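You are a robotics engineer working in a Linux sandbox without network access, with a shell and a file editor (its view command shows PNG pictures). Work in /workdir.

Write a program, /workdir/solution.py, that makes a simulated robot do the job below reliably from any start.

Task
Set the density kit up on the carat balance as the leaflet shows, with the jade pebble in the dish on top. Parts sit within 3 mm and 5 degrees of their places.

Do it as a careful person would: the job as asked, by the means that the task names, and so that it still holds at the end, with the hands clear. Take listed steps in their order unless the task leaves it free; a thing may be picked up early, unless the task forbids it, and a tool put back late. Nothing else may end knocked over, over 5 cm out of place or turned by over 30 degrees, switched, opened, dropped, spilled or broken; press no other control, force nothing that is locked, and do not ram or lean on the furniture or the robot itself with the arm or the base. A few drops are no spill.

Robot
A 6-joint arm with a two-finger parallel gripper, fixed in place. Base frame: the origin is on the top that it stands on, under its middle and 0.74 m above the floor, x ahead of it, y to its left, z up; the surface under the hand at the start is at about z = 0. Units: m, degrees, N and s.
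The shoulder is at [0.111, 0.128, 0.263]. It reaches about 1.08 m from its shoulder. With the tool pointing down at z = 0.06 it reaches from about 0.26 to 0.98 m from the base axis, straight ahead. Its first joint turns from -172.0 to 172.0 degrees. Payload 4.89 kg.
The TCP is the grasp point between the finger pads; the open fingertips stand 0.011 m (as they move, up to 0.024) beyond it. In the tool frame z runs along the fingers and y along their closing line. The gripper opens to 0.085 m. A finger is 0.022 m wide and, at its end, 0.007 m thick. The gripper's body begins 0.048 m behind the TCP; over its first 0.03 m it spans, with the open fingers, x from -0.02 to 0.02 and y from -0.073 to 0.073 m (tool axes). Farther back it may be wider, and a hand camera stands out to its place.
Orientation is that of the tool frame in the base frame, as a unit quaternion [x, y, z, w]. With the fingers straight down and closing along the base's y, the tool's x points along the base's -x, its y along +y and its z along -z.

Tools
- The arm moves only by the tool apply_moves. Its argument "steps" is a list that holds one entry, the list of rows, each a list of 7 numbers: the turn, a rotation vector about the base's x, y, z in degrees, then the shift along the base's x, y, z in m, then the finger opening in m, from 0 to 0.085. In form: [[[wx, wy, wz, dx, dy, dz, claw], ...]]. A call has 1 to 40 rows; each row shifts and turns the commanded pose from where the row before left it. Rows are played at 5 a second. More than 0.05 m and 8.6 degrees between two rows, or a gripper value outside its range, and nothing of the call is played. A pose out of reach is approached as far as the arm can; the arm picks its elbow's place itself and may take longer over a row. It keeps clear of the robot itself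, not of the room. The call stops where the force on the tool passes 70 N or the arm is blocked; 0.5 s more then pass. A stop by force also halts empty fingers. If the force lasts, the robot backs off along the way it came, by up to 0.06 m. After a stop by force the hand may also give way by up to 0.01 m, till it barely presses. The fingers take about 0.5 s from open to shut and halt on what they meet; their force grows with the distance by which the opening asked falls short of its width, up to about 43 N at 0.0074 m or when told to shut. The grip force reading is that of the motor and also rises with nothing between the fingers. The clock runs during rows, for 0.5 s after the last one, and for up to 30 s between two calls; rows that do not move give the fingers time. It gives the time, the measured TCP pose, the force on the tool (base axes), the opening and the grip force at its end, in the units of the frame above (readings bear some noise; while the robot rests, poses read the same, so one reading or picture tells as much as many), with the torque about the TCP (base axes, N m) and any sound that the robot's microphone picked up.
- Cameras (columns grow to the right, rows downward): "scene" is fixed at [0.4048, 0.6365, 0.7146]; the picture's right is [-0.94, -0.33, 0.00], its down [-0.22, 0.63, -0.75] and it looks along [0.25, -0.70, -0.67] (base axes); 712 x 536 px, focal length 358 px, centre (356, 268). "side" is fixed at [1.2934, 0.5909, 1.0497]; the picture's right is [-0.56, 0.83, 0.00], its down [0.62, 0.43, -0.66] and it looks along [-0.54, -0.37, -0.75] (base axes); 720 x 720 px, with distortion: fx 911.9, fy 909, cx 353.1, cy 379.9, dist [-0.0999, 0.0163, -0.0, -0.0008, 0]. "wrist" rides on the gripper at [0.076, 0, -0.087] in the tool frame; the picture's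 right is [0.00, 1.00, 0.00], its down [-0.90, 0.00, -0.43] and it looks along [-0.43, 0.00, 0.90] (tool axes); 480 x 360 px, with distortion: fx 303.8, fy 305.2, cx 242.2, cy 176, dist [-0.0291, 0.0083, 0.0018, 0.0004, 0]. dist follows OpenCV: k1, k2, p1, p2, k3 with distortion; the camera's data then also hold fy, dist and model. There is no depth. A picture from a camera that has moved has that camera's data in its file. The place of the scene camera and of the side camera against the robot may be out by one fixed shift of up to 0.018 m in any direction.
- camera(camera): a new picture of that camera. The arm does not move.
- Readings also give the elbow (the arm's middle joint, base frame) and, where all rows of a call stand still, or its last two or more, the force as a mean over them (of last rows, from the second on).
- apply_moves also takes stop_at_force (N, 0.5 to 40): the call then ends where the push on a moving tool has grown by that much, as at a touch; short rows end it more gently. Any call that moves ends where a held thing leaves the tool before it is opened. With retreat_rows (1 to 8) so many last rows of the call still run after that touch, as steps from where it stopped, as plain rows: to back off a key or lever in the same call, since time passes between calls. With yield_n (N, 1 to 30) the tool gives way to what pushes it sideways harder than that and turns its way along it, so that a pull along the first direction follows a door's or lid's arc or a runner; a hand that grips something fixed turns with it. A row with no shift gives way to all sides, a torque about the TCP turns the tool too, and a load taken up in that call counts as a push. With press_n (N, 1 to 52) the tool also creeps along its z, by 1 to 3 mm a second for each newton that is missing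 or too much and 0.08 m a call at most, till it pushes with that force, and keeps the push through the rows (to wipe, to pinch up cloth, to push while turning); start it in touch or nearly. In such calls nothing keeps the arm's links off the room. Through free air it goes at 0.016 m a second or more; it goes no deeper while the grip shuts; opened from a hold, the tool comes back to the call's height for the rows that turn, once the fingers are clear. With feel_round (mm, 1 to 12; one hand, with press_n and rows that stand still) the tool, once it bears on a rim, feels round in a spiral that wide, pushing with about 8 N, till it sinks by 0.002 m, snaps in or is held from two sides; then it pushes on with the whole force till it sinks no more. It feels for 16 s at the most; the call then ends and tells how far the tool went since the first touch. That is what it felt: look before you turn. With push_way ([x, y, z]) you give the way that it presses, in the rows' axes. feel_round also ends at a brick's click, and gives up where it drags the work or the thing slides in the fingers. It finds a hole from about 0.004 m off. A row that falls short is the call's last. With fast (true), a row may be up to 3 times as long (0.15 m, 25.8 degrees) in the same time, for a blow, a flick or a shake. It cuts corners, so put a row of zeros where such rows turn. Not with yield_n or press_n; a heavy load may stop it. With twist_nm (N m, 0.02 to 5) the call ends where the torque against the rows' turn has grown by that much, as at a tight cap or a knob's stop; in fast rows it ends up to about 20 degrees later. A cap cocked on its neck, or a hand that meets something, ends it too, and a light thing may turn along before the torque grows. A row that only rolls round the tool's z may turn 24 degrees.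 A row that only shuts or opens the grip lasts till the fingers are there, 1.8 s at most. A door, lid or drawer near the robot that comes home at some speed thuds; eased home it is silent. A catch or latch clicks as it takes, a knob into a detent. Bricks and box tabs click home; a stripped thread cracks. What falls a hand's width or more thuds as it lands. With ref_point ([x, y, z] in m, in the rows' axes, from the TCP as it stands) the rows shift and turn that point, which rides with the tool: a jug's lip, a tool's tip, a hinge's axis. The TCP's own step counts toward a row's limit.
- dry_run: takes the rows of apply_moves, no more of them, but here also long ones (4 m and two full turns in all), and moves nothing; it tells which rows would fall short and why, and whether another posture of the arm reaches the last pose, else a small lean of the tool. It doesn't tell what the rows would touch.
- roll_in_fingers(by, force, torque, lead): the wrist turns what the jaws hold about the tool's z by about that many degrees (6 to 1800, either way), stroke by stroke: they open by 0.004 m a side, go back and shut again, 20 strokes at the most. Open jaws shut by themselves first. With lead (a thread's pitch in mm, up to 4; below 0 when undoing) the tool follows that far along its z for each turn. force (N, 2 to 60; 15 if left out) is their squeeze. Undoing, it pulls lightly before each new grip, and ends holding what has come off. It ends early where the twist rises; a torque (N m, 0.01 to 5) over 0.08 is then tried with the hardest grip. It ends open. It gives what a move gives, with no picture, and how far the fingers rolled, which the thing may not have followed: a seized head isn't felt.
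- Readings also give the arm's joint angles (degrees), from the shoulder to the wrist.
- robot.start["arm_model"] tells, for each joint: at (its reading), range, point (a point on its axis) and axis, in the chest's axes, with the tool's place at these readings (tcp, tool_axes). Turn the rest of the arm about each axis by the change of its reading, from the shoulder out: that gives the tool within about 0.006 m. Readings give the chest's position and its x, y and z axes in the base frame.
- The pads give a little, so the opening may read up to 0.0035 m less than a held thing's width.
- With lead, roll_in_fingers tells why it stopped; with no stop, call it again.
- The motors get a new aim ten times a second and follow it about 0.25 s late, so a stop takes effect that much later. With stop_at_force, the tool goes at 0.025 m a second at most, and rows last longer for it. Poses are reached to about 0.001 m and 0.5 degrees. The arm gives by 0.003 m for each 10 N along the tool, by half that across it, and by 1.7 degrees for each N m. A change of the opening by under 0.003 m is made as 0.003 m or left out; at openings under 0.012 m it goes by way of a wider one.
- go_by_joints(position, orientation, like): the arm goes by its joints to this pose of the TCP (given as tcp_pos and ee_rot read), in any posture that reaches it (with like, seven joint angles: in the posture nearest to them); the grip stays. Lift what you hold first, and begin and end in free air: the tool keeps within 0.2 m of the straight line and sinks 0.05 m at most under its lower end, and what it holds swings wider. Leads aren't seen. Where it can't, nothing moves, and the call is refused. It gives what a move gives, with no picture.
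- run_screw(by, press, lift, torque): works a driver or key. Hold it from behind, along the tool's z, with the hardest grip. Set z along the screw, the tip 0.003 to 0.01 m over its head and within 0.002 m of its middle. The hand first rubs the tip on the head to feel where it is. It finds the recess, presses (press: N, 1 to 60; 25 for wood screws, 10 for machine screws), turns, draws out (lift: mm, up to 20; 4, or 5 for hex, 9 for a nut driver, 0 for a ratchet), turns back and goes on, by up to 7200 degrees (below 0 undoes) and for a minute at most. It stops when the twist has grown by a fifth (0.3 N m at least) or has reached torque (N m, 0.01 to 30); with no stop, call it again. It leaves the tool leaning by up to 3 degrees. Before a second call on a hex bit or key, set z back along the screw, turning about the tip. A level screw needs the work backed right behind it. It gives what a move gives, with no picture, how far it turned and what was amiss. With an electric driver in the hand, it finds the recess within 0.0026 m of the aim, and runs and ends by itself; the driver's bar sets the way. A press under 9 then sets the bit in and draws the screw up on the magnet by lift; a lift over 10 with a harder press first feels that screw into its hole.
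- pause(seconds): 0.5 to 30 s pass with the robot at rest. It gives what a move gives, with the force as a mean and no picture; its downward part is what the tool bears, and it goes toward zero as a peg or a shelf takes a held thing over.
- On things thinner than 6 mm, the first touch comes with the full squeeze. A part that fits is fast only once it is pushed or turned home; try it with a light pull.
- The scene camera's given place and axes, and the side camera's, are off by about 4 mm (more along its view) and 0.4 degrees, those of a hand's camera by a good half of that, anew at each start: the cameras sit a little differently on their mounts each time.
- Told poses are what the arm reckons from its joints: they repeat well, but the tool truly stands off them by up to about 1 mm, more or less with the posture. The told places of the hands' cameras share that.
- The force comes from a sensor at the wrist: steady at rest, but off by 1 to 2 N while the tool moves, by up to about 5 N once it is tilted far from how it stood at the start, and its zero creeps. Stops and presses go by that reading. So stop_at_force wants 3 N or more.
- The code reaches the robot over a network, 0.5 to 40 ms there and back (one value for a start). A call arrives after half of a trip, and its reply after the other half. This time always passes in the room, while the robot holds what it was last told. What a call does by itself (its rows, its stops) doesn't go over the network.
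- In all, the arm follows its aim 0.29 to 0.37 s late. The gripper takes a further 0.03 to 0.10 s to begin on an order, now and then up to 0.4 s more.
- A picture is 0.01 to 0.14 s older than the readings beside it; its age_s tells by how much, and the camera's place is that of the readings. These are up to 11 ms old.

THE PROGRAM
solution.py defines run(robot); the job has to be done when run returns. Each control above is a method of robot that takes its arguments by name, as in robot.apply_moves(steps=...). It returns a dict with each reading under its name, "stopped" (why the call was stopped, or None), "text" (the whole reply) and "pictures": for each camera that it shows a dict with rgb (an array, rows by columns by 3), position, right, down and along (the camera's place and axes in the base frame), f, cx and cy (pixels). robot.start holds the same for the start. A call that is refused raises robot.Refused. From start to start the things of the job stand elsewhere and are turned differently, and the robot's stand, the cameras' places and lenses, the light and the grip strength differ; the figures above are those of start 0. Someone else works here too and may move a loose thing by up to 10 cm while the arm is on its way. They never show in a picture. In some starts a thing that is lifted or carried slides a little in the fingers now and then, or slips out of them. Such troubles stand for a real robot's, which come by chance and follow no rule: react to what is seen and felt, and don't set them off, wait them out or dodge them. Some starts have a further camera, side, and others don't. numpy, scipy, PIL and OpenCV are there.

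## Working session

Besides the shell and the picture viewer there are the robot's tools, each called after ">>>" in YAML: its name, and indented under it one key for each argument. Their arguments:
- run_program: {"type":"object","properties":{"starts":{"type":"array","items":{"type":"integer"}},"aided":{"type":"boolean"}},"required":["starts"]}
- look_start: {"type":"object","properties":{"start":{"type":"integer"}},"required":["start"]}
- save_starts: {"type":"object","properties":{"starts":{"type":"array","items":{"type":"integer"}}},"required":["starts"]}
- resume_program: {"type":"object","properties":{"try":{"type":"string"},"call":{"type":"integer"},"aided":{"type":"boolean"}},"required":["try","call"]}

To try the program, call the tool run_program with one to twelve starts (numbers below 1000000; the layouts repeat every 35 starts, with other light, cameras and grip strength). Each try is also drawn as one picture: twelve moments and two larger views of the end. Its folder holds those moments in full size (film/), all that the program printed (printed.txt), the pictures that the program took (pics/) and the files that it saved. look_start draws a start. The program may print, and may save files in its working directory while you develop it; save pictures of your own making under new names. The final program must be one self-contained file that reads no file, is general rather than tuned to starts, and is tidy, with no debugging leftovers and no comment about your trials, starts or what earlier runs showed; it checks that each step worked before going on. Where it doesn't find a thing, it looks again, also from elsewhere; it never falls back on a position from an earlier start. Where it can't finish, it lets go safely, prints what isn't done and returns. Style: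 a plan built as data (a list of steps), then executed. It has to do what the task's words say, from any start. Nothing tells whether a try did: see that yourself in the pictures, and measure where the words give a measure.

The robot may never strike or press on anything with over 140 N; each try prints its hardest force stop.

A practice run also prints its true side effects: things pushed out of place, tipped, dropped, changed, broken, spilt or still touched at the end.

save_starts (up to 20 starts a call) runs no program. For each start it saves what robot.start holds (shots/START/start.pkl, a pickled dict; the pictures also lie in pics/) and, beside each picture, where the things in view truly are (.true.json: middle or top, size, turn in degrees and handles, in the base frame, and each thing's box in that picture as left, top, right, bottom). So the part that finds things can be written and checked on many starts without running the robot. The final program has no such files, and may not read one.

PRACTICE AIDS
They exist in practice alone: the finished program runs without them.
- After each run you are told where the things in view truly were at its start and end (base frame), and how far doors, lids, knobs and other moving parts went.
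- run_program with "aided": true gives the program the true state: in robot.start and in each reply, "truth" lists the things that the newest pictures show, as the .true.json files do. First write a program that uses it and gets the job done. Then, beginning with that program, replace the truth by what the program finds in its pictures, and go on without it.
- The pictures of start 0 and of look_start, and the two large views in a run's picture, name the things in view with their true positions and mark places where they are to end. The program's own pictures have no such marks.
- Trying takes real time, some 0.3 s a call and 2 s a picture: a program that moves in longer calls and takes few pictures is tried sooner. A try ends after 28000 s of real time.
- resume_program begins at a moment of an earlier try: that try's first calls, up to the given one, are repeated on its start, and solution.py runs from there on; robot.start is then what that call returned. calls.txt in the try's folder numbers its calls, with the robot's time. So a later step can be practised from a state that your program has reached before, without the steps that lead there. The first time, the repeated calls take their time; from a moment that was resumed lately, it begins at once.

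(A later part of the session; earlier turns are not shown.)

```bash
cd /workdir && cat build.sh && wc -l src/*.py && cat src/a_geom.py src/b_shape.py
```

```text
#!/bin/bash
cd /workdir/src && cat [a-w]_*.py "$@" > ../solution.py
   192 src/a_geom.py
    73 src/b_shape.py
   131 src/b_things.py
   175 src/c_arm.py
   251 src/d_vision.py
   211 src/e_search.py
   169 src/f_rig.py
    90 src/g_plan.py
   196 src/h_find.py
   157 src/i_pick.py
   341 src/j_job.py
    25 src/x_arm.py
    60 src/x_collect.py
    45 src/x_debug.py
    24 src/x_dish.py
    18 src/x_drop.py
     5 src/x_peb.py
    16 src/x_resume.py
    28 src/x_survey.py
  2207 total
"""Sets the density kit up on the carat balance, as its leaflet shows.

Every part is found by fitting the edges of a small 3D model to pictures of the
hand camera. Grips and paths are picked against the same models, and each part
is measured in the fingers before it is seated and on the balance afterwards.
"""
import collections
import contextlib
import copy
import dataclasses
import functools
import heapq
import itertools
from dataclasses import dataclass

import cv2
import numpy as np
from scipy import ndimage
from scipy.spatial.transform import Rotation

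PI = np.pi
DEG = PI / 180
MM = 0.001
UP = np.array([0.0, 0.0, 1.0])


class Trouble(Exception):
    """A step did not work out and may be tried again; the message says what was seen or felt."""


class Unable(Exception):
    """The job can't be finished."""


# ---------------------------------------------------------------- poses

def pose(position=(0, 0, 0), turn=(0, 0, 0)):
    """A 4x4 pose from a position and a rotation vector."""
    T = np.eye(4)
    T[:3, :3] = cv2.Rodrigues(np.array(turn, float))[0]
    T[:3, 3] = position
    return T


def flat(x=0.0, y=0.0, z=0.0, yaw=0.0):
    return pose((x, y, z), (0, 0, yaw))


def inverse(T):
    out = np.eye(4)
    out[:3, :3] = T[:3, :3].T
    out[:3, 3] = -T[:3, :3].T @ T[:3, 3]
    return out


def carry(T, points):
    return np.asarray(points, float) @ T[:3, :3].T + T[:3, 3]


def shifted(T, shift):
    out = T.copy()
    out[:3, 3] += shift
    return out


def rotvec(R):
    return Rotation.from_matrix(R[:3, :3]).as_rotvec()


def yaw_of(T):
    return np.arctan2(T[1, 0], T[0, 0])


def tilt_of(T):
    return np.arccos(np.clip(T[2, 2], -1, 1))


def wrap(angle):
    return (angle + PI) % (2 * PI) - PI


def unit(v):
    return v / np.maximum(np.linalg.norm(v, axis=-1, keepdims=True), 1e-12)


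def advanced(T, shift, turn):
    """The pose shifted, and turned about its own origin."""
    out = pose(turn=turn) @ T
    out[:3, 3] = T[:3, 3] + shift
    return out


def between(A, B, share):
    return advanced(A, share * (B - A)[:3, 3], share * rotvec(B[:3, :3] @ A[:3, :3].T))


TOOL_DOWN = np.diag([-1.0, 1.0, -1.0, 1.0])


def tool_pose(position, yaw, pitch=0.0, roll=0.0):
    """The tool pointing down, turned by yaw; a pitch below 0 swings the fingers away from the camera."""
    return flat(*position, yaw) @ pose(turn=(0, pitch, 0)) @ pose(turn=(roll, 0, 0)) @ TOOL_DOWN


# ---------------------------------------------------------------- shapes

def box(x, y, z, frame=np.eye(4)):
    """A solid box from its three ranges: (pose, half sizes, is round)."""
    spans = np.array([x, y, z], float)
    return frame @ pose(spans.mean(1)), np.abs(spans[:, 1] - spans[:, 0]) / 2, False


def rod(x, y, z, radius):
    """A solid upright cylinder."""
    return pose((x, y, np.mean(z))), np.array([radius, radius, abs(z[1] - z[0]) / 2]), True


def wall(radii, z, count=24):
    """A round wall made of boxes."""
    return [box(radii, span(PI * radii[1] / count), z, flat(yaw=a)) for a in np.arange(count) * 2 * PI / count]


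def span(half, middle=0.0):
    return middle - half, middle + half


class Solids:
    """Boxes and cylinders packed for distance and line-of-sight tests."""

    def __init__(self, solids):
        self.count = len(solids)
        self.axes = np.array([s[0][:3, :3] for s in solids]).reshape(-1, 3, 3)
        self.centre = np.array([s[0][:3, 3] for s in solids]).reshape(-1, 3)
        self.half = np.array([s[1] for s in solids]).reshape(-1, 3)
        self.round = np.array([s[2] for s in solids], bool)

    def _local(self, points):
        every = points @ self.axes.transpose(1, 0, 2).reshape(3, -1)
        return every.reshape(len(points), -1, 3) - np.einsum('kij,ki->kj', self.axes, self.centre)

    def distance(self, points):
        if not self.count:
            return np.full(len(points), 1.0)
        local = self._local(points)
        q = np.abs(local) - self.half
        q[:, self.round, 0] = np.hypot(local[:, self.round, 0], local[:, self.round, 1]) - self.half[self.round, 0]
        q[:, self.round, 1] = -1.0
        outside = np.maximum(q, 0)
        return (np.sqrt(np.einsum('nki,nki->nk', outside, outside)) + np.minimum(q.max(2), 0)).min(1)

    def hide(self, eye, points, shrink=0.3 * MM):
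        """Which points have a solid between them and the eye."""
        if not self.count or not len(points):
            return np.zeros(len(points), bool)
        start = self._local(eye[None])
        way = self._local(points) - start
        way[np.abs(way) < 1e-9] = 1e-9
        half = self.half - shrink
        one, two = (-half - start) / way, (half - start) / way
        enter, leave = np.minimum(one, two).max(2), np.maximum(one, two).min(2)
        a = (way[..., :2] ** 2).sum(2)
        b = (way[..., :2] * start[..., :2]).sum(2)
        root = b * b - a * ((start[..., :2] ** 2).sum(2) - half[:, 0] ** 2)
        reach = np.sqrt(np.maximum(root, 0))
        enter = np.where(self.round, np.maximum(enter, (-b - reach) / a), enter)
        leave = np.where(self.round, np.minimum(leave, (-b + reach) / a), leave)
        return ((enter < leave) & (enter < 1) & (leave > 0)).any(1)


def placed(solids, T):
    return [(T @ S, half, is_round) for S, half, is_round in solids]


def balls_in(solids):
    """Balls (x, y, z, radius) that fill the solids."""
    balls = []
    for S, half, is_round in solids:
        radius = min(half.min(), 0.01)
        step = max(1.3 * radius, 0.008)
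        ticks = [np.linspace(radius - h, h - radius, 1 + int(np.ceil(2 * (h - radius) / step))) for h in half]
        if is_round:
            rim = half[0] - radius
            turns = np.linspace(0, 2 * PI, max(1, int(np.ceil(2 * PI * rim / step))), endpoint=False)
            grid = [(rim * np.cos(a), rim * np.sin(a), z) for a in turns for z in ticks[2]]
        else:
            grid = list(itertools.product(*ticks))
        balls.append(np.c_[carry(S, grid), np.full(len(grid), radius)])
    return np.vstack(balls)


def moved_balls(balls, T):
    return np.c_[carry(T, balls[:, :3]), balls[:, 3]]


def stroke(start, end, step=0.003):
    """Points and tangents along a straight edge."""
    start, end = np.array(start, float), np.array(end, float)
    count = max(1, round(np.linalg.norm(end - start) / step + 0.01))
    shares = (np.arange(count)[:, None] + 0.5) / count
    return np.c_[start + shares * (end - start), np.tile(unit(end - start), (count, 1))]


def loop(corners, step=0.003):
    return np.vstack([stroke(a, b, step) for a, b in zip(corners, corners[1:] + corners[:1])])


def oblong(x, y, z, step=0.003):
    return loop([(x[0], y[0], z), (x[1], y[0], z), (x[1], y[1], z), (x[0], y[1], z)], step)


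def uprights(x, y, z, step=0.003):
    return np.vstack([stroke((a, b, z[0]), (a, b, z[1]), step) for a in x for b in y])


def ring(x, y, z, radius, count=48):
    a = (np.arange(count) + 0.5) * 2 * PI / count
    return np.c_[x + radius * np.cos(a), y + radius * np.sin(a), z + 0 * a, -np.sin(a), np.cos(a), 0 * a]


def tube(x, y, z, radius, count=4):
    """Rows (x, y, z, radius) along an upright round wall, whose outline depends on the eye."""
    shares = (np.arange(count) + 0.5) / count
    radius = np.broadcast_to(radius, 2)
    return np.c_[np.tile((x, y), (count, 1)), np.interp(shares, (0, 1), z), np.interp(shares, (0, 1), radius)]


class Shape:
    """A thing in its own frame: solids to keep clear of, and the edges that a camera sees of it.

    marks are the edges to search for from afar, undersides the further ones when it is upside down.
    period is the turn after which it looks the same, 0 if round; colour is the hue that it shows at the points skin.
    topples are the turns that lay it down on the table, tips those from which it rocks upright by itself.
    shell stands in for the solids of a hollow thing where it matters that something can lie inside.
    """

    def __init__(self, solids, edges, marks, tubes=(), opaque=None, period=PI, colour=None, skin=(),
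                 undersides=(), topples=(), tips=(), shell=None):
        self.solids, self.shell, self.period = solids, shell or solids, period
        self.marks, self.all_marks = np.vstack(marks), np.vstack([*marks, *undersides])
        self.blockers = solids if opaque is None else opaque
        self.opaque, self.body = Solids(self.blockers), Solids(solids)
        self.balls = balls_in(solids)
        self.edges = np.vstack(edges)
        self.tubes = np.vstack([np.zeros((0, 4)), *tubes])
        self.colour, self.skin = colour, np.reshape(skin, (-1, 3))
        self.middle = (self.balls[:, :3].min(0) + self.balls[:, :3].max(0)) / 2
        self.lies = [np.eye(4)] + [self.laid(pose(turn=np.multiply(turn, DEG))) for turn in topples]
        self.tips = [self.laid(pose(turn=np.multiply(turn, DEG))) for turn in tips]

    def laid(self, T):
        """The pose, turned as T is, in which the thing touches the table with its middle over the origin."""
        return shifted(T, -np.r_[carry(T, self.middle)[:2], carry(T, self.edges[:, :3])[:, 2].min()])

    def gap(self, balls):
        """The least distance from these balls, given in the thing's frame."""
        return (self.body.distance(balls[:, :3]) - balls[:, 3]).min()

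    def outline(self, eye):
        """Edge points and their tangents, for an eye in the thing's frame."""
        axis, radius = self.tubes[:, :3], self.tubes[:, 3:]
        toward = (eye - axis) * (1, 1, 0)
        ratio = np.minimum(radius / np.maximum(np.linalg.norm(toward, axis=1, keepdims=True), 1e-6), 1)
        toward = unit(toward)
        sides = [axis + radius * (ratio * toward + s * np.sqrt(1 - ratio ** 2) * np.cross(UP, toward)) for s in (1, -1)]
        return np.vstack([self.edges[:, :3], *sides]), np.vstack([self.edges[:, 3:], np.tile(UP, (2 * len(axis), 1))])
```

```bash
cd /workdir && cat src/b_things.py src/c_arm.py
```

```text
PLATE_TOP, PAN_TOP, POST_TOP, DECK_TOP, BAR_UNDER, BAR_TOP, DISH_FLOOR = 0.062, 0.066, 0.13, 0.0305, 0.088, 0.098, 0.013
PEBBLE_RADII = np.array([0.0135, 0.011])
TABLE_MIDDLE, TABLE_HALF = np.array([0, -0.085]), np.array([0.7, 0.35])
SIDES = (1, -1)


def balance_shape():
    """Origin under the pan's middle; x runs along the pan's two pins and y toward the display."""
    def panel(x, shares, step):
        y, z = np.interp(shares, (0, 1), (0.0962, 0.1491)), np.interp(shares, (0, 1), (0.058, 0.0296))
        return loop([(-x, y[0], z[0]), (x, y[0], z[0]), (x, y[1], z[1]), (-x, y[1], z[1])], step)

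    slope = pose((0, 0.09, PLATE_TOP), (-28.2 * DEG, 0, 0))
    solids = [box(span(0.092), span(0.09), (0, PLATE_TOP)), box(span(0.092), (0.09, 0.155), (0, 0.027)),
              box(span(0.092), (0, 0.073), (-0.028, -0.0005), slope), rod(0, 0, (PLATE_TOP, PAN_TOP), 0.026)]
    solids += [rod(s * 0.016, 0, (PAN_TOP, 0.079), 0.004) for s in SIDES]
    edges = [ring(0, 0, PAN_TOP, 0.0258), oblong(span(0.0847), span(0.0818), PLATE_TOP, 0.008),
             panel(0.084, (0, 1), 0.008), panel(0.047, (0.12, 0.564), 0.008)]
    edges += [ring(s * 0.016, 0, 0.079, 0.0028, 12) for s in SIDES]
    marks = [panel(0.084, (0, 1), 0.012), panel(0.047, (0.12, 0.564), 0.012),
             loop([(-0.091, 0.09, 0.058), (-0.091, -0.089, 0.058), (0.091, -0.089, 0.058), (0.091, 0.09, 0.058)], 0.02)[:27]]
    walls = []
    for y in (0.047, -0.047):
        edges += [oblong(span(a), span(b, y), z) for a, b in ((0.0339, 0.008), (0.0296, 0.0035)) for z in (PLATE_TOP, 0.068)]
        marks += [oblong(span(0.033), span(0.007, y), 0.065, 0.008)]
        walls += [box(span(0.0339), (y + s * 0.0035, y + s * 0.008), (PLATE_TOP, 0.068)) for s in SIDES]
        walls += [box((s * 0.0296, s * 0.0339), span(0.008, y), (PLATE_TOP, 0.068)) for s in SIDES]
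    tubes = [tube(s * 0.016, 0, (PAN_TOP, 0.078), 0.004) for s in SIDES]
    return Shape(solids, edges, marks, tubes, solids + walls, 2 * PI)


def frame_shape():
    """A bar along x with two holes, and at each end a post with a pin on top."""
    x, y = span(0.0578), span(0.013)
    solids = [box(x, y, (0, 0.01))]
    edges = [oblong(x, y, 0.01), oblong(x, y, 0)]
    marks = [oblong(x, y, 0.01, 0.006)]
    for s in SIDES:
        x, y = span(0.0039, s * 0.0538), span(0.0067)
        solids += [box(x, y, (0.01, POST_TOP)), rod(s * 0.0538, 0, (POST_TOP, 0.144), 0.003)]
        edges += [uprights(x, y, (0.01, POST_TOP), 0.005), oblong(x, y, POST_TOP, 0.002), ring(s * 0.016, 0, 0.01, 0.0043, 16)]
        marks += [uprights((s * 0.0538,), span(0.004), (0.02, 0.14), 0.012)]
    tubes = [tube(s * 0.0538, 0, (POST_TOP, 0.142), 0.0029, 5) for s in SIDES]
    return Shape(solids, edges, marks, tubes, topples=[(93, 0, 0), (0, 90, 0)])


def bridge_shape():
    """A deck along y on two thin legs, with a ring on top."""
    x, y = span(0.0288), span(0.0497)
    solids = [box(x, y, (0.0223, DECK_TOP))] + [box(x, (s * 0.0443, s * 0.0497), (0, 0.024)) for s in SIDES]
    edges = [oblong(x, y, DECK_TOP)] + [ring(0, 0, z, r) for z, r in (
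        (0.0303, 0.0261), (0.034, 0.0261), (0.0351, 0.0272), (0.0351, 0.029), (DECK_TOP, 0.029))]
    for s in SIDES:
        leg = (s * 0.0443, s * 0.0497)
        edges += [uprights(x, leg, (0, 0.0223)), oblong(x, leg, 0), stroke((s * x[1], -0.044, 0.0223), (s * x[1], 0.044, 0.0223))]
    marks = [oblong(x, y, DECK_TOP, 0.006), ring(0, 0, 0.033, 0.0275, 24)]
    feet = [oblong(x, (s * 0.0443, s * 0.0497), 0, 0.006) for s in SIDES] + [uprights(x, span(0.047), (0, 0.024), 0.006)]
    skin = [(a, b, 0.028) for a in (-0.018, 0.018) for b in (-0.038, 0, 0.038)]
    return Shape(solids + [rod(0, 0, (DECK_TOP, 0.036), 0.029)], edges, marks, opaque=solids + wall((0.0264, 0.0286), (0.029, 0.034)),
                 colour=(-0.085, 0.15), skin=skin, undersides=feet, topples=[(180, 0, 0), (90, 0, 0), (0, 90, 0)], tips=[(0, 35, 0)])


def cup_shape():
    edges = [ring(0, 0, 0.0695, 0.0259, 64), ring(0, 0, 0.0003, 0.0248)]
    marks = [ring(0, 0, 0.0695, 0.0255, 40), ring(0, 0, 0, 0.0248, 40)]
    return Shape([rod(0, 0, (0, 0.07), 0.026)], edges, marks, [tube(0, 0, (0, 0.0695), (0.0248, 0.0254), 20)],
                 [rod(0, 0, (0, 0.02), 0.0248)], 0, undersides=[uprights(span(0.0254), (0,), (0, 0.07), 0.002)],
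                 topples=[(89.5, 0, 0)], shell=wall((0.0245, 0.0255), (0, 0.07), 12) + [rod(0, 0, (0, 0.003), 0.025)])


def hanger_shape():
    """A bar along x with a pin on top, and below it a basket on two wires."""
    x, y = span(0.0616), span(0.009)
    opaque = [box(x, y, (BAR_UNDER + 0.0003, BAR_TOP)), rod(0, 0, (BAR_TOP, 0.106), 0.003), rod(0, 0, (0.0003, 0.0083), 0.0153)]
    wires = [box(span(half), span(0.0015), z) for half, z in (
        (0.016, (0, 0.033)), (0.012, (0.033, 0.039)), (0.008, (0.039, 0.046)), (0.003, (0.046, BAR_UNDER)))]
    edges = [oblong(x, y, BAR_UNDER + 0.0003), oblong(x, y, BAR_TOP - 0.0002), uprights(x, y, (BAR_UNDER, BAR_TOP), 0.002),
             ring(0, 0, 0.0083, 0.016, 32), ring(0, 0, 0.0003, 0.0153, 32), ring(0, 0, 0.0083, 0.0139, 32)]
    tubes = [tube(0, 0, (BAR_TOP, 0.105), 0.003), tube(0, 0, (0.002, 0.0083), 0.016, 3)]
    for s in SIDES:
        edges += [ring(s * 0.0538, 0, BAR_TOP - 0.0002, 0.0035, 16)]
        edges += [stroke((s * 0.0021 + off, 0, 0.0504), (s * 0.0152 + off, 0, 0.0297), 0.005) for off in span(0.001)]
        tubes += [tube(s * 0.0021, 0, (0.052, BAR_UNDER), 0.0008, 5), tube(s * 0.0152, 0, (0.009, 0.028), 0.0008)]
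    marks = [oblong(x, y, z, 0.012) for z in (BAR_UNDER, BAR_TOP)] + [ring(0, 0, 0.004, 0.016, 16)]
    marks += [stroke((0, 0, 0.05), (0, 0, BAR_UNDER), 0.005), uprights(span(0.015), (0,), (0.01, 0.032), 0.005)]
    return Shape(opaque + wires, edges, marks, tubes, opaque, colour=(0.25, -0.075),
                 skin=[(a * s, 0, 0.093) for a in (0.015, 0.03, 0.043) for s in SIDES], topples=[(94.5, 0, 0), (0, 62, 0)])


def dish_shape():
    """A shallow tray on a boss with a socket."""
    boss = rod(0, 0, (0, 0.0091), 0.013)
    solids = [rod(0, 0, (DISH_FLOOR, 0.0213), 0.023), rod(0, 0, (0.009, DISH_FLOOR), 0.017), boss]
    opaque = [boss, rod(0, 0, (0.0091, 0.0128), 0.0165), rod(0, 0, (0.0118, 0.0128), 0.0205)]
    opaque += wall((0.0205, 0.0226), (0.0132, 0.0213))
    edges = [ring(0, 0, z, r, count) for z, r, count in (
        (0.0212, 0.0229, 64), (0.0212, 0.0209, 32), (0.0131, 0.0229, 32), (0.0132, 0.0198, 16),
        (0, 0.013, 32), (0.0092, 0.013, 24), (0, 0.0044, 12))]
    tubes = [tube(0, 0, (0.0131, 0.0213), 0.0229), tube(0, 0, (0, 0.009), 0.013)]
    return Shape(solids, edges, [ring(0, 0, 0.02, 0.022, 40)], tubes, opaque, 0,
                 undersides=[ring(0, 0, 0, 0.013, 30), ring(0, 0, 0.013, 0.0229, 40)],
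                 topples=[(180, 0, 0), (53, 0, 0)], tips=[(75, 0, 0)])


def pebble_shape():
    outline = [ring(0, 0, 0.008, 0.011, 16)]
    return Shape([rod(0, 0, (0, 0.017), 0.012)], outline, outline, period=0, colour=(-0.12, -0.095), skin=[(0, 0, 0.009)])


def rest_shape():
    x, y = span(0.0594), span(0.0345)
    solids = [box(x, y, (0, 0.012))] + [box(span(0.005, s * 0.04), span(0.016), (0.012, 0.111)) for s in SIDES]
    edges = [oblong(x, y, 0.012, 0.005)] + [uprights(span(0.0046, s * 0.04), span(0.0156), (0.012, 0.11), 0.012) for s in SIDES]
    return Shape(solids, edges, edges, colour=(0.1, -0.1), skin=[(a, b, 0.008) for a in (-0.05, 0, 0.05) for b in span(0.025)])


def leaflet_shape():
    """Origin in the middle of the card's foot; the card leans back toward -y."""
    lean = pose((0, 0, 0.003), (30.2 * DEG, 0, 0))
    corners = carry(lean, [(-0.2105, 0, 0), (0.2105, 0, 0), (0.2105, 0, 0.303), (-0.2105, 0, 0.303)])
    card = box(span(0.2105), (-0.004, -0.0005), (0, 0.303), lean)
    solids = [card, box(span(0.2105), (-0.03, -0.0005), (0.02, 0.303), lean), box(span(0.2105), (-0.195, -0.06), (0, 0.1))]
    return Shape(solids, [loop(list(corners), 0.01)], [loop(list(corners), 0.02)], opaque=[card], period=2 * PI)


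BALANCE, LEAFLET, REST = 'balance', 'leaflet', 'hanger rest'
FRAME, BRIDGE, CUP, HANGER, DISH, PEBBLE = 'frame', 'bridge', 'cup', 'hanger', 'dish', 'pebble'
SHAPES = {BALANCE: balance_shape(), LEAFLET: leaflet_shape(), REST: rest_shape(), FRAME: frame_shape(),
          BRIDGE: bridge_shape(), CUP: cup_shape(), HANGER: hanger_shape(), DISH: dish_shape(), PEBBLE: pebble_shape()}


# ---------------------------------------------------------------- the arm and the hand

OPEN = 0.085
STAND = [box((-0.13, 0.151), (-0.217, 0.135), (0.068, 0.098)), rod(0, 0, (0, 0.07), 0.115),
         rod(-0.079, -0.172, (0.1, 1.5), 0.03), rod(0.06, 0, (0.1, 0.34), 0.07)]
OPEN_HAND = np.array([(0.083, 0, -0.102, 0.03), (-0.04, 0, -0.105, 0.025), (0, 0, -0.15, 0.042)]
                     + [(0, s * 0.055, z, 0.024) for s in SIDES for z in (-0.01, -0.05, -0.09)])


def fingertip(opening):
    """How far the fingertips stand beyond the TCP at this opening."""
    return np.sqrt(0.057 ** 2 - (opening / 2 - 0.005) ** 2) - 0.0322


@functools.lru_cache(maxsize=64)
def hand_balls(opening):
    """Balls (x, y, z, radius) that cover the fingers, the gripper and its camera, in the tool frame."""
    half, tip = opening / 2, fingertip(opening)
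    knuckle = np.array([half + 0.007, tip - 0.043])
    elbow = np.array([half + 0.024, tip - 0.05])
    crank = np.array([np.interp(opening, [0, 0.02, 0.058, OPEN], [0.054, 0.058, 0.065, 0.067]),
                      np.interp(opening, [0, 0.02, 0.058, OPEN], [-0.066, -0.072, -0.083, -0.092])])
    side = [(x, half + 0.0035, tip - back, 0.0035) for x in (-0.008, 0, 0.008) for back in (0.003, 0.009)]
    side += [(x, half + 0.007, tip - back, 0.007) for x in (-0.005, 0.005) for back in (0.014, 0.024, 0.034)]
    for share in np.linspace(0, 1, 6):
        side += [(x, *(knuckle + share * ((0.0127, -0.083) - knuckle)), 0.008) for x in (-0.012, 0, 0.012)]
    for share in np.linspace(0, 1, 5):
        side += [(x, *(elbow + share * (crank - elbow)), 0.008) for x in (-0.008, 0.008)]
    side += [(0, 0.01, -0.069, 0.021), (0, 0.023, -0.087, 0.022), (0.012, 0.01, -0.095, 0.022),
             (-0.012, 0.01, -0.095, 0.022)]
    side += [(-0.048, 0.009, z, 0.012) for z in (-0.093, -0.105, -0.118)]
    middle = [(0, 0, z, 0.041) for z in np.arange(-0.125, -0.25, -0.024)]
    middle += [(0.083, 0, -0.102, 0.027), (0.05, 0, -0.125, 0.014), (-0.042, 0, -0.185, 0.01)]
    return np.array(side + [(x, -y, z, r) for x, y, z, r in side] + middle)


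def least_gap(Ts, balls, links):
    """At each tool pose, the least gap between these tool balls and that pose's balls on the arm."""
    centres = np.einsum('nij,bj->nbi', Ts[:, :3, :3], balls[:, :3]) + Ts[:, None, :3, 3]
    apart = np.linalg.norm(centres[:, :, None] - links[:, None, :, :3], axis=3)
    return (apart - balls[:, 3:] - links[:, None, :, 3]).min((1, 2))


class Arm:
    """Closed-form kinematics of the six-joint arm, elbow up, with sizes from the robot's own model."""

    def __init__(self, start):
        model = start['arm_model']
        point = np.array(model['point']) + start['chest position']
        axis = np.array(model['axis'])
        self.hub = point[0]
        self.limits = np.array(model['range'])[[0, 1, 3, 4, 5, 6]] * DEG
        self.limits += np.array([4, 4, 0, 6, 0, 6])[:, None] * DEG * (1, -1)
        self.limits[2] = 12 * DEG, self.limits[2, 1] - 4 * DEG
        self.limits[4] = 25 * DEG, 142 * DEG
        self.offset = (point[5] - self.hub) @ axis[1]
        self.upper = np.linalg.norm(np.cross(point[3] - point[1], axis[1]))
        self.fore = np.linalg.norm(np.cross(point[4] - point[3], axis[1]))
        self.neck = (point[5] - point[6]) @ axis[5]
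        self.tool = (np.array(model['tcp']) + start['chest position'] - point[5]) @ axis[6]

    def wrist(self, T):
        return T[..., :3, 3] - self.tool * T[..., :3, 2]

    def solve(self, Ts):
        """For a stack of tool poses: joint angles, whether each is in range, and balls along the links and the shoulder.

        In range also means that the open hand stays well away from the forearm.
        """
        x, z = Ts[:, :3, 0], Ts[:, :3, 2]
        wrist = self.wrist(Ts) - self.hub
        radius = np.hypot(wrist[:, 0], wrist[:, 1])
        swing = wrap(np.arctan2(wrist[:, 1], wrist[:, 0]) - np.arcsin(np.clip(self.offset / radius, -1, 1)))
        ahead = np.c_[np.cos(swing), np.sin(swing), 0 * swing]
        left = np.cross(UP, ahead)
        back = unit(np.cross(left, z))
        neck = wrist + self.neck * back
        out, up = (neck * ahead).sum(1), neck[:, 2]
        cosine = (out ** 2 + up ** 2 - self.upper ** 2 - self.fore ** 2) / (2 * self.upper * self.fore)
        bend = np.arccos(np.clip(cosine, -1, 1))
        lean = np.arctan2(out, up) - np.arctan2(self.fore * np.sin(bend), self.upper + self.fore * np.cos(bend))
        pitch = np.arctan2(back[:, 2], -(back * ahead).sum(1))
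        roll = np.arctan2((np.cross(back, x) * z).sum(1), (back * x).sum(1))
        joints = np.c_[swing, lean, bend, lean + bend - pitch, np.arccos(np.clip((left * z).sum(1), -1, 1)), roll]
        fine = ((joints > self.limits[:, 0]) & (joints < self.limits[:, 1])).all(1) & (radius > self.offset + 0.03)
        elbow = self.upper * (np.sin(lean)[:, None] * ahead + np.cos(lean)[:, None] * UP)
        hinge = neck - self.offset * left
        links = [(elbow + s * (hinge - elbow), 0.05) for s in np.linspace(0, 1, 9)]
        links += [(hinge + s * left, 0.048) for s in (-0.02, 0.04, 0.09, 0.13)]
        links += [(neck + s * back, 0.046) for s in (0.02, -0.035, -0.07)] + [(wrist - 0.02 * z, 0.046)]
        links += [(s * elbow + self.offset * left, 0.065) for s in (0.4, 0.6, 0.8, 1.0)]
        balls = np.stack([np.c_[p + self.hub, np.full(len(Ts), r)] for p, r in links], 1)
        fine &= least_gap(Ts, OPEN_HAND, balls[:, :10]) > 0.03
        shoulder = np.stack([np.c_[s * elbow + self.offset * left + self.hub, np.full(len(Ts), 0.075)]
                             for s in (0, 0.15, 0.3, 0.45, 0.6)], 1)
        return joints, fine, balls, shoulder

    def clearance(self, Ts, balls, solids):
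        """The least gap at each tool pose between the arm with these tool balls and the solids; -1 out of reach."""
        Ts = np.asarray(Ts)
        _, fine, links, shoulder = self.solve(Ts)
        gaps = np.full(len(Ts), -1.0)
        for part in np.array_split(np.flatnonzero(fine), 1 + len(Ts) // 40):
            if not len(part):
                continue
            tool = np.einsum('nij,bj->nbi', Ts[part, :3, :3], balls[:, :3]) + Ts[part, None, :3, 3]
            centres = np.concatenate([tool, links[part, :, :3]], 1)
            radii = np.r_[balls[:, 3], links[0, :, 3] + 0.005]
            gap = (solids.distance(centres.reshape(-1, 3)).reshape(len(part), -1) - radii).min(1)
            gaps[part] = np.minimum(gap, least_gap(Ts[part], balls, np.hstack([shoulder[part], links[part, 5:9]])))
        return gaps

    def _polar(self, T):
        """A tool pose as the wrist's radius, bearing and height, the tool's heading, and its lean."""
        wrist = self.wrist(T) - self.hub
        joints = self.solve(T[None])[0][0]
        axis = np.cross(-UP, T[:3, 2])
        lean = unit(axis) * np.arccos(np.clip(-T[2, 2], -1, 1))
        heading = yaw_of(pose(turn=-lean) @ T @ TOOL_DOWN)
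        heading = joints[0] - joints[5] + wrap(heading - joints[0] + joints[5])
        bearing = joints[0] + wrap(np.arctan2(wrist[1], wrist[0]) - joints[0])
        return np.r_[np.hypot(*wrist[:2]), bearing, wrist[2], heading, flat(yaw=-heading)[:3, :3] @ lean]

    def _from_polar(self, state):
        radius, bearing, height, heading = state[:4]
        T = flat(yaw=heading) @ pose(turn=state[4:]) @ TOOL_DOWN
        T[:3, 3] = self.hub + (radius * np.cos(bearing), radius * np.sin(bearing), height) + self.tool * T[:3, 2]
        return T

    def drawn_in(self, T, radius, rise):
        """The tool pose higher up and, on the same bearing, no farther out than this radius."""
        state = self._polar(T)
        state[0], state[2] = min(state[0], radius), state[2] + rise
        return self._from_polar(state)

    def route(self, A, B, height, inner=0.0):
        """Poses from A up to the wrist height given, round the base, and down to B."""
        a, b = self._polar(A), self._polar(B)
        corners = [a]
        for end in (a, b):
            corner = end.copy()
            corner[2] = max(end[2], height - self.hub[2])
            longest = np.sqrt(max((self.upper + self.fore - 0.02) ** 2 - (corner[2] + 0.03) ** 2, 0.01)) + self.neck
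            if corner[2] > end[2]:
                corner[0] = min(max(end[0], inner), longest)
            corners.append(corner)
        corners.append(b)
        path = [A]
        for one, two in zip(corners, corners[1:]):
            change = np.abs(two - one)
            count = int(np.ceil(max((change[0] + change[2] + change[1] * max(one[0], two[0])) / 0.02,
                                    (change[3] + change[4:].sum()) / (6 * DEG))))
            path += [self._from_polar(one + (two - one) * (i + 1) / count) for i in range(count)]
        return path


def line(A, B, step=0.008, turn=4 * DEG):
    """Poses along the straight way from A to B, both included."""
    shift, swing = B[:3, 3] - A[:3, 3], rotvec(B[:3, :3] @ A[:3, :3].T)
    count = int(np.ceil(max(np.linalg.norm(shift) / step, np.linalg.norm(swing) / turn, 1)))
    return [advanced(A, shift * i / count, swing * i / count) for i in range(count + 1)]


def timed(path, speed):
    """The path resampled to one pose a row, easing in and out; speed is in metres a row."""
    steps = [max(np.linalg.norm(B[:3, 3] - A[:3, 3]) / speed,
                 np.linalg.norm(rotvec(B[:3, :3] @ A[:3, :3].T)) / (8 * DEG), 1e-6) for A, B in zip(path, path[1:])]
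    along = np.r_[0, np.cumsum(steps)]
    count = int(np.ceil(along[-1])) + 3
    pace = np.minimum(np.minimum(np.arange(count) + 1, count - np.arange(count)), 3.0)
    index = np.interp(along[-1] * np.cumsum(pace) / pace.sum(), along, np.arange(len(path)))
    whole = np.minimum(index.astype(int), len(path) - 2)
    return [between(path[i], path[i + 1], at - i) for i, at in zip(whole, index)]
```

```bash
cd /workdir && cat src/f_rig.py src/g_plan.py
```

```text
# ---------------------------------------------------------------- moving and looking

TABLE = box(span(2), span(2), (-0.1, 0))
TRAVEL, CARRY, NEAR, CREEP = 0.04, 0.025, 0.005, 0.0006
MARGIN = 0.022


def told_pose(reply):
    return pose(reply['tcp_pos'], Rotation.from_quat(reply['ee_rot']).as_rotvec())


def apart(A, B):
    """The distance and the angle between two poses."""
    return np.linalg.norm(A[:3, 3] - B[:3, 3]), np.linalg.norm(rotvec(A[:3, :3] @ B[:3, :3].T))


def heights(balls, T):
    """The lowest and the highest point of the balls at pose T."""
    z = carry(T, balls[:, :3])[:, 2]
    return (z - balls[:, 3]).min(), (z + balls[:, 3]).max()


class Rig:
    """The robot, with what it knows of the things round it. Speeds are in metres a row."""

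    def __init__(self, robot):
        self.robot, self.arm = robot, Arm(robot.start)
        self.tool, self.width, self.claw = told_pose(robot.start), robot.start['gripper_width'], OPEN
        self.told_mount = inverse(self.tool) @ camera_pose(robot.start['pictures']['wrist'])
        self.mount = self.told_mount.copy()
        self.room, self.unseen, self.places, self.seated = list(STAND), [], {}, []
        self.held, self.in_hand, self.stopped = None, np.eye(4), None

    def things(self, without=(), kind='solids'):
        return [solid for name, T in self.places.items() if name not in without for solid in placed(getattr(SHAPES[name], kind), T)]

    def solids(self, without=()):
        return self.room + self.unseen + self.things(without)

    def roof(self):
        """The height of the tallest loose thing. The hand travels above it, as such things may get moved."""
        loose = {FRAME, REST} - {self.held, *self.seated}
        return max(heights(SHAPES[name].balls, np.eye(4))[1] for name in loose)

    def obstacles(self):
        return Solids([box(span(2), span(2), (-0.1, self.roof()))] + self.solids())

    def blockers(self, without=()):
        load = placed(SHAPES[self.held].blockers, self.tool @ self.in_hand) if self.held not in (None, *without) else []
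        return Solids(STAND + load + self.things(without, 'blockers'))

    def balls(self):
        hand = hand_balls(np.clip(self.width, 0, OPEN))
        return np.vstack([hand, moved_balls(SHAPES[self.held].balls, self.in_hand)]) if self.held else hand

    def play(self, poses, rest=2, **options):
        """Sends one row a pose, then rows that stand still. True if nothing stopped them."""
        chain = [self.tool]
        for T in poses:
            chain += line(chain[-1], T, 0.048, 8.4 * DEG)[1:]
        rows = [[*rotvec(B[:3, :3] @ A[:3, :3].T) / DEG, *(B[:3, 3] - A[:3, 3]), self.claw] for A, B in zip(chain, chain[1:])]
        rows += [[0] * 6 + [self.claw]] * rest
        for part in np.array_split(np.array(rows, float), 1 + (len(rows) - 1) // 40):
            reply = self.robot.apply_moves(steps=[part.tolist()], **options)
            self.tool, self.width, self.stopped = told_pose(reply), reply['gripper_width'], reply['stopped']
            self.note('reply', part, reply)
            if self.stopped:
                return False
        return True

    def follow(self, path, speed, **options):
        if not self.play(timed(path, speed), **options) or apart(self.tool, path[-1])[0] > 0.008:
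            raise Trouble(f'the arm stopped short of its aim ({self.stopped})')

    def move(self, B, speed=NEAR, **options):
        self.follow(line(self.tool, B), speed, **options)

    def settle(self, B, point=(0, 0, 0), tries=8):
        """Brings the tool to B more closely than one move does; this point of the tool counts most."""
        for attempt in range(tries):
            error = carry(B, point) - carry(self.tool, point)
            turned = apart(self.tool, B)[1] > (0.3 + 0.1 * attempt) * DEG
            if np.linalg.norm(error * (1, 1, 0.3)) < (0.4 + 0.05 * attempt) * MM and not turned:
                break
            goal = B if turned else shifted(self.tool, error)
            self.play([between(self.tool, goal, share) for share in (0.5, 1)])

    def grip(self, opening):
        self.claw = float(np.clip(opening, 0, OPEN))
        self.play([], rest=5)

    def raised(self, T, rise):
        """The tool pose that much above T, or as far above it as the arm reaches."""
        column = np.array([shifted(T, UP * h) for h in np.linspace(0, max(rise, 0), 20)])
        return column[np.logical_and.accumulate(self.arm.solve(column[1:])[1]).sum()]

    def overhead(self, T, rise=0.0):
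        """The tool pose from which to travel: above T by this rise at least, and clear of the roof."""
        return self.raised(T, max(rise, self.roof() + MARGIN + 0.002 - heights(self.balls(), T)[0]))

    def ascend(self, B):
        if B[2, 3] > self.tool[2, 3] + 0.003:
            self.move(B, CARRY / 2 if self.held else CARRY)

    def way(self, B):
        """The lowest path to B that keeps the margin from the obstacles, but for its two ends; else None."""
        A, balls, solids = self.tool, self.balls(), self.obstacles()
        ends = self.arm.clearance([A, B], balls, solids)
        lowest = min(self.arm.wrist(A)[2], self.arm.wrist(B)[2])
        for inner, height in itertools.product((0.0, 0.4), [None, *np.arange(lowest, 0.85, 0.02)]):
            path = line(A, B) if height is None else self.arm.route(A, B, height, inner)
            stack = np.array(path)
            wanted = np.minimum.reduce([np.full(len(path), MARGIN)] + [
                gap - MM + 0.1 * np.linalg.norm(stack[:, :3, 3] - end[:3, 3], axis=1) for gap, end in zip(ends, (A, B))])
            roll = self.arm.solve(stack)[0][:, [0, 5]]
            if len(path) > 1 and np.abs(np.diff(roll, axis=0)).max() < 30 * DEG and all(
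                    (self.arm.clearance(stack[first::4], balls, solids) >= wanted[first::4]).all()
                    for first in (2, 0, 1, 3) if first < len(path)):
                return path
        return None

    def travel(self, B):
        """Takes the tool to B over everything in between. False if there is no free way."""
        self.ascend(self.overhead(self.tool))
        path = self.way(B)
        if path is not None:
            self.follow(path, CARRY if self.held else TRAVEL)
        return path is not None

    def go(self, B):
        if not self.travel(B):
            raise Trouble('no free way was found for the arm')

    def look(self):
        picture = self.robot.camera(camera='wrist')['pictures']['wrist']
        self.tool[:3, :3] = (camera_pose(picture) @ inverse(self.told_mount))[:3, :3]
        view = View(picture, self.tool.copy(), self.mount, np.clip(self.width, 0, OPEN))
        view.cover(self.arm.solve(self.tool[None])[3][0])
        return view

    def look_round(self, points, distance, count, without=(), taken=()):
        """Views of the points from so many sides, clear of the things in between and unlike those taken."""
        points = np.atleast_2d(points)
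        target = points.mean(0)
        gaze = self.mount[:3, :3] @ unit(np.array([0, -0.08, 1]))
        poses = []
        for yaw, pitch, far in itertools.product(np.arange(12) * 30 * DEG, (0, 15 * DEG, -15 * DEG), (1, 1.25, 1.45, 1.7)):
            T = tool_pose((0, 0, 0), yaw, pitch)
            poses.append((shifted(T, target - T[:3, :3] @ (far * distance * gaze + self.mount[:3, 3])), far, pitch))
        stack = np.array([T for T, _, _ in poses])
        eyes = (stack @ self.mount)[:, :3, 3]
        blockers, rolls = self.blockers(without), self.arm.solve(stack)[0][:, 5]
        merit = np.array([-3 * blockers.hide(eye, points).mean() - 1.5 * (far - 1) - 0.5 * abs(pitch)
                          for eye, (_, far, pitch) in zip(eyes, poses)])
        merit[self.arm.clearance(stack, self.balls(), self.obstacles()) < 0.02] = -np.inf
        views = []
        while len(views) < count and np.isfinite(merit).any():
            unlike = [np.linalg.norm(unit(eyes - target) - unit(view.eye - target), axis=1) for view in (*taken, *views)]
            turn = np.abs(rolls - self.arm.solve(self.tool[None])[0][0, 5])
            best = np.argmax(merit - 0.15 * turn + 2 * np.min([np.full(len(eyes), 0.6), *unlike], 0))
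            merit[best] = -np.inf
            if self.travel(stack[best]):
                views.append(self.look())
        return views

    def note(self, *what):
        pass


# ---------------------------------------------------------------- the plan

@dataclass(frozen=True)
class Site:
    """A place where a part can be gripped, in its own frame.

    across is the heading of the closing line, bite how far the fingertips pass the point.
    """
    point: tuple
    across: float
    width: float
    bite: float
    cost: float = 0.0


@dataclass(frozen=True)
class Step:
    """Puts a part onto another, with its origin at this height on the other's axis.

    entry is how far above its seat the part meets its pins, slots or rim, and meets at what height of its own.
    squeeze is how far the jaws are told to close beyond its width, drop from how high it is let go.
    """
    words: str
    part: str
    onto: str
    height: float
    entry: float
    sites: list
    meets: float = 0.0
    squeeze: float = 0.008
    drop: float = 0.0006


def all_round(height, width, bite, cost=lambda across: 0.0):
    return [Site((0, 0, height), across, width, bite, cost(across)) for across in np.arange(12) * PI / 12]


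PLAN = [
    Step("the frame onto the pan's pins", FRAME, BALANCE, PAN_TOP, 0.013,
         [Site((s * 0.0538, 0, 0.112), 0, 0.0078, 0.014) for s in SIDES]
         + [Site((s * 0.0538, 0, z), 0, 0.0078, 0.004, 1 + 10 * z) for s in SIDES for z in (0.05, 0.08, 0.112)]
         + [Site((s * 0.0538, 0, 0.112), PI / 2, 0.0134, 0.014, 0.6) for s in SIDES]
         + [Site((s * 0.0538, 0, z), PI / 2, 0.0134, 0.008, 1 + 10 * z) for s in SIDES for z in (0.05, 0.08)]),
    Step('the bridge into the two slots', BRIDGE, BALANCE, PLATE_TOP, 0.006,
         [Site((0, s * 0.035, 0.026), 0, 0.0576, bite, cost) for s in SIDES for bite, cost in ((0.011, 0), (0.005, 1))]
         + [Site((x, s * 0.047, 0.01), PI / 2, 0.0054, 0.004, 3.0) for x in span(0.025) for s in SIDES]),
    Step("the cup into the bridge's ring", CUP, BRIDGE, 0.031, 0.005,
         all_round(0.057, 0.051, 0.013) + all_round(0.018, 0.05, 0.011, lambda across: 1.0), squeeze=0.003),
    Step("the hanger onto the frame's pins", HANGER, FRAME, 0.0426, 0.014,
         [Site((x, 0, 0.093), PI / 2, 0.018, 0.009, 20 * abs(x)) for x in (0, -0.02, 0.02, -0.036, 0.036, -0.052, 0.052)]
         + [Site((0, 0, z), 0, 0.006, 0.006, cost) for z, cost in ((0.068, 1.0), (0.059, 1.5))]
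         + [Site((0, 0, 0.0042), 0, 0.032, 0.004, 2.0)], meets=BAR_UNDER),
    Step("the dish onto the hanger's pin", DISH, HANGER, BAR_TOP, 0.008,
         all_round(0.017, 0.0458, 0.009) + all_round(0, 0.026, 0.006, lambda across: 0.5)),
    Step('the pebble into the dish', PEBBLE, DISH, DISH_FLOOR, 0.0,
         all_round(0.009, 0.024, 0.005, lambda across: abs(np.cos(across))), squeeze=0.012, drop=0.0066),
]


@dataclass
class Grip:
    """The tool's pose on a part, in the part's frame, and the jaws' opening before and on it."""
    pose: np.ndarray
    width: float
    opening: float
    cost: float
    room_cost: float = None

    def hand(self):
        """Balls that cover the hand with the jaws open, and its fingers when they are on the part."""
        shut = hand_balls(self.width)
        return np.vstack([hand_balls(self.opening), shut[shut[:, 2] > -0.02]])


def grips_on(step, T):
    """The grips that the part's sites offer as it stands or lies at pose T."""
    for site, side, pitch, room in itertools.product(step.sites, (0, PI), np.arange(-60, 61, 15) * DEG, (0.026, 0.012)):
        closing = T[:3, :3] @ (np.cos(site.across + side), np.sin(site.across + side), 0)
        if abs(closing[2]) > 0.62:
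            continue
        heading = np.arctan2(closing[1], closing[0]) - PI / 2
        tool = flat(*carry(T, site.point), heading) @ pose(turn=(np.arcsin(closing[2]), 0, 0)) @ tool_pose((0, 0, 0), 0, pitch)
        toward_corner = max(0.011 - site.bite, 0) * np.clip(pitch / (30 * DEG), -1, 1)
        tool = tool @ pose((toward_corner, 0, site.bite - fingertip(site.width)))
        hides_seat = carry(inverse(tool) @ T, SHAPES[step.part].middle)[0] > 0.025
        cost = site.cost + 0.4 * (room < 0.02) + 1.0 * hides_seat
        yield Grip(inverse(T) @ tool, site.width, min(site.width + room, OPEN), cost)
```

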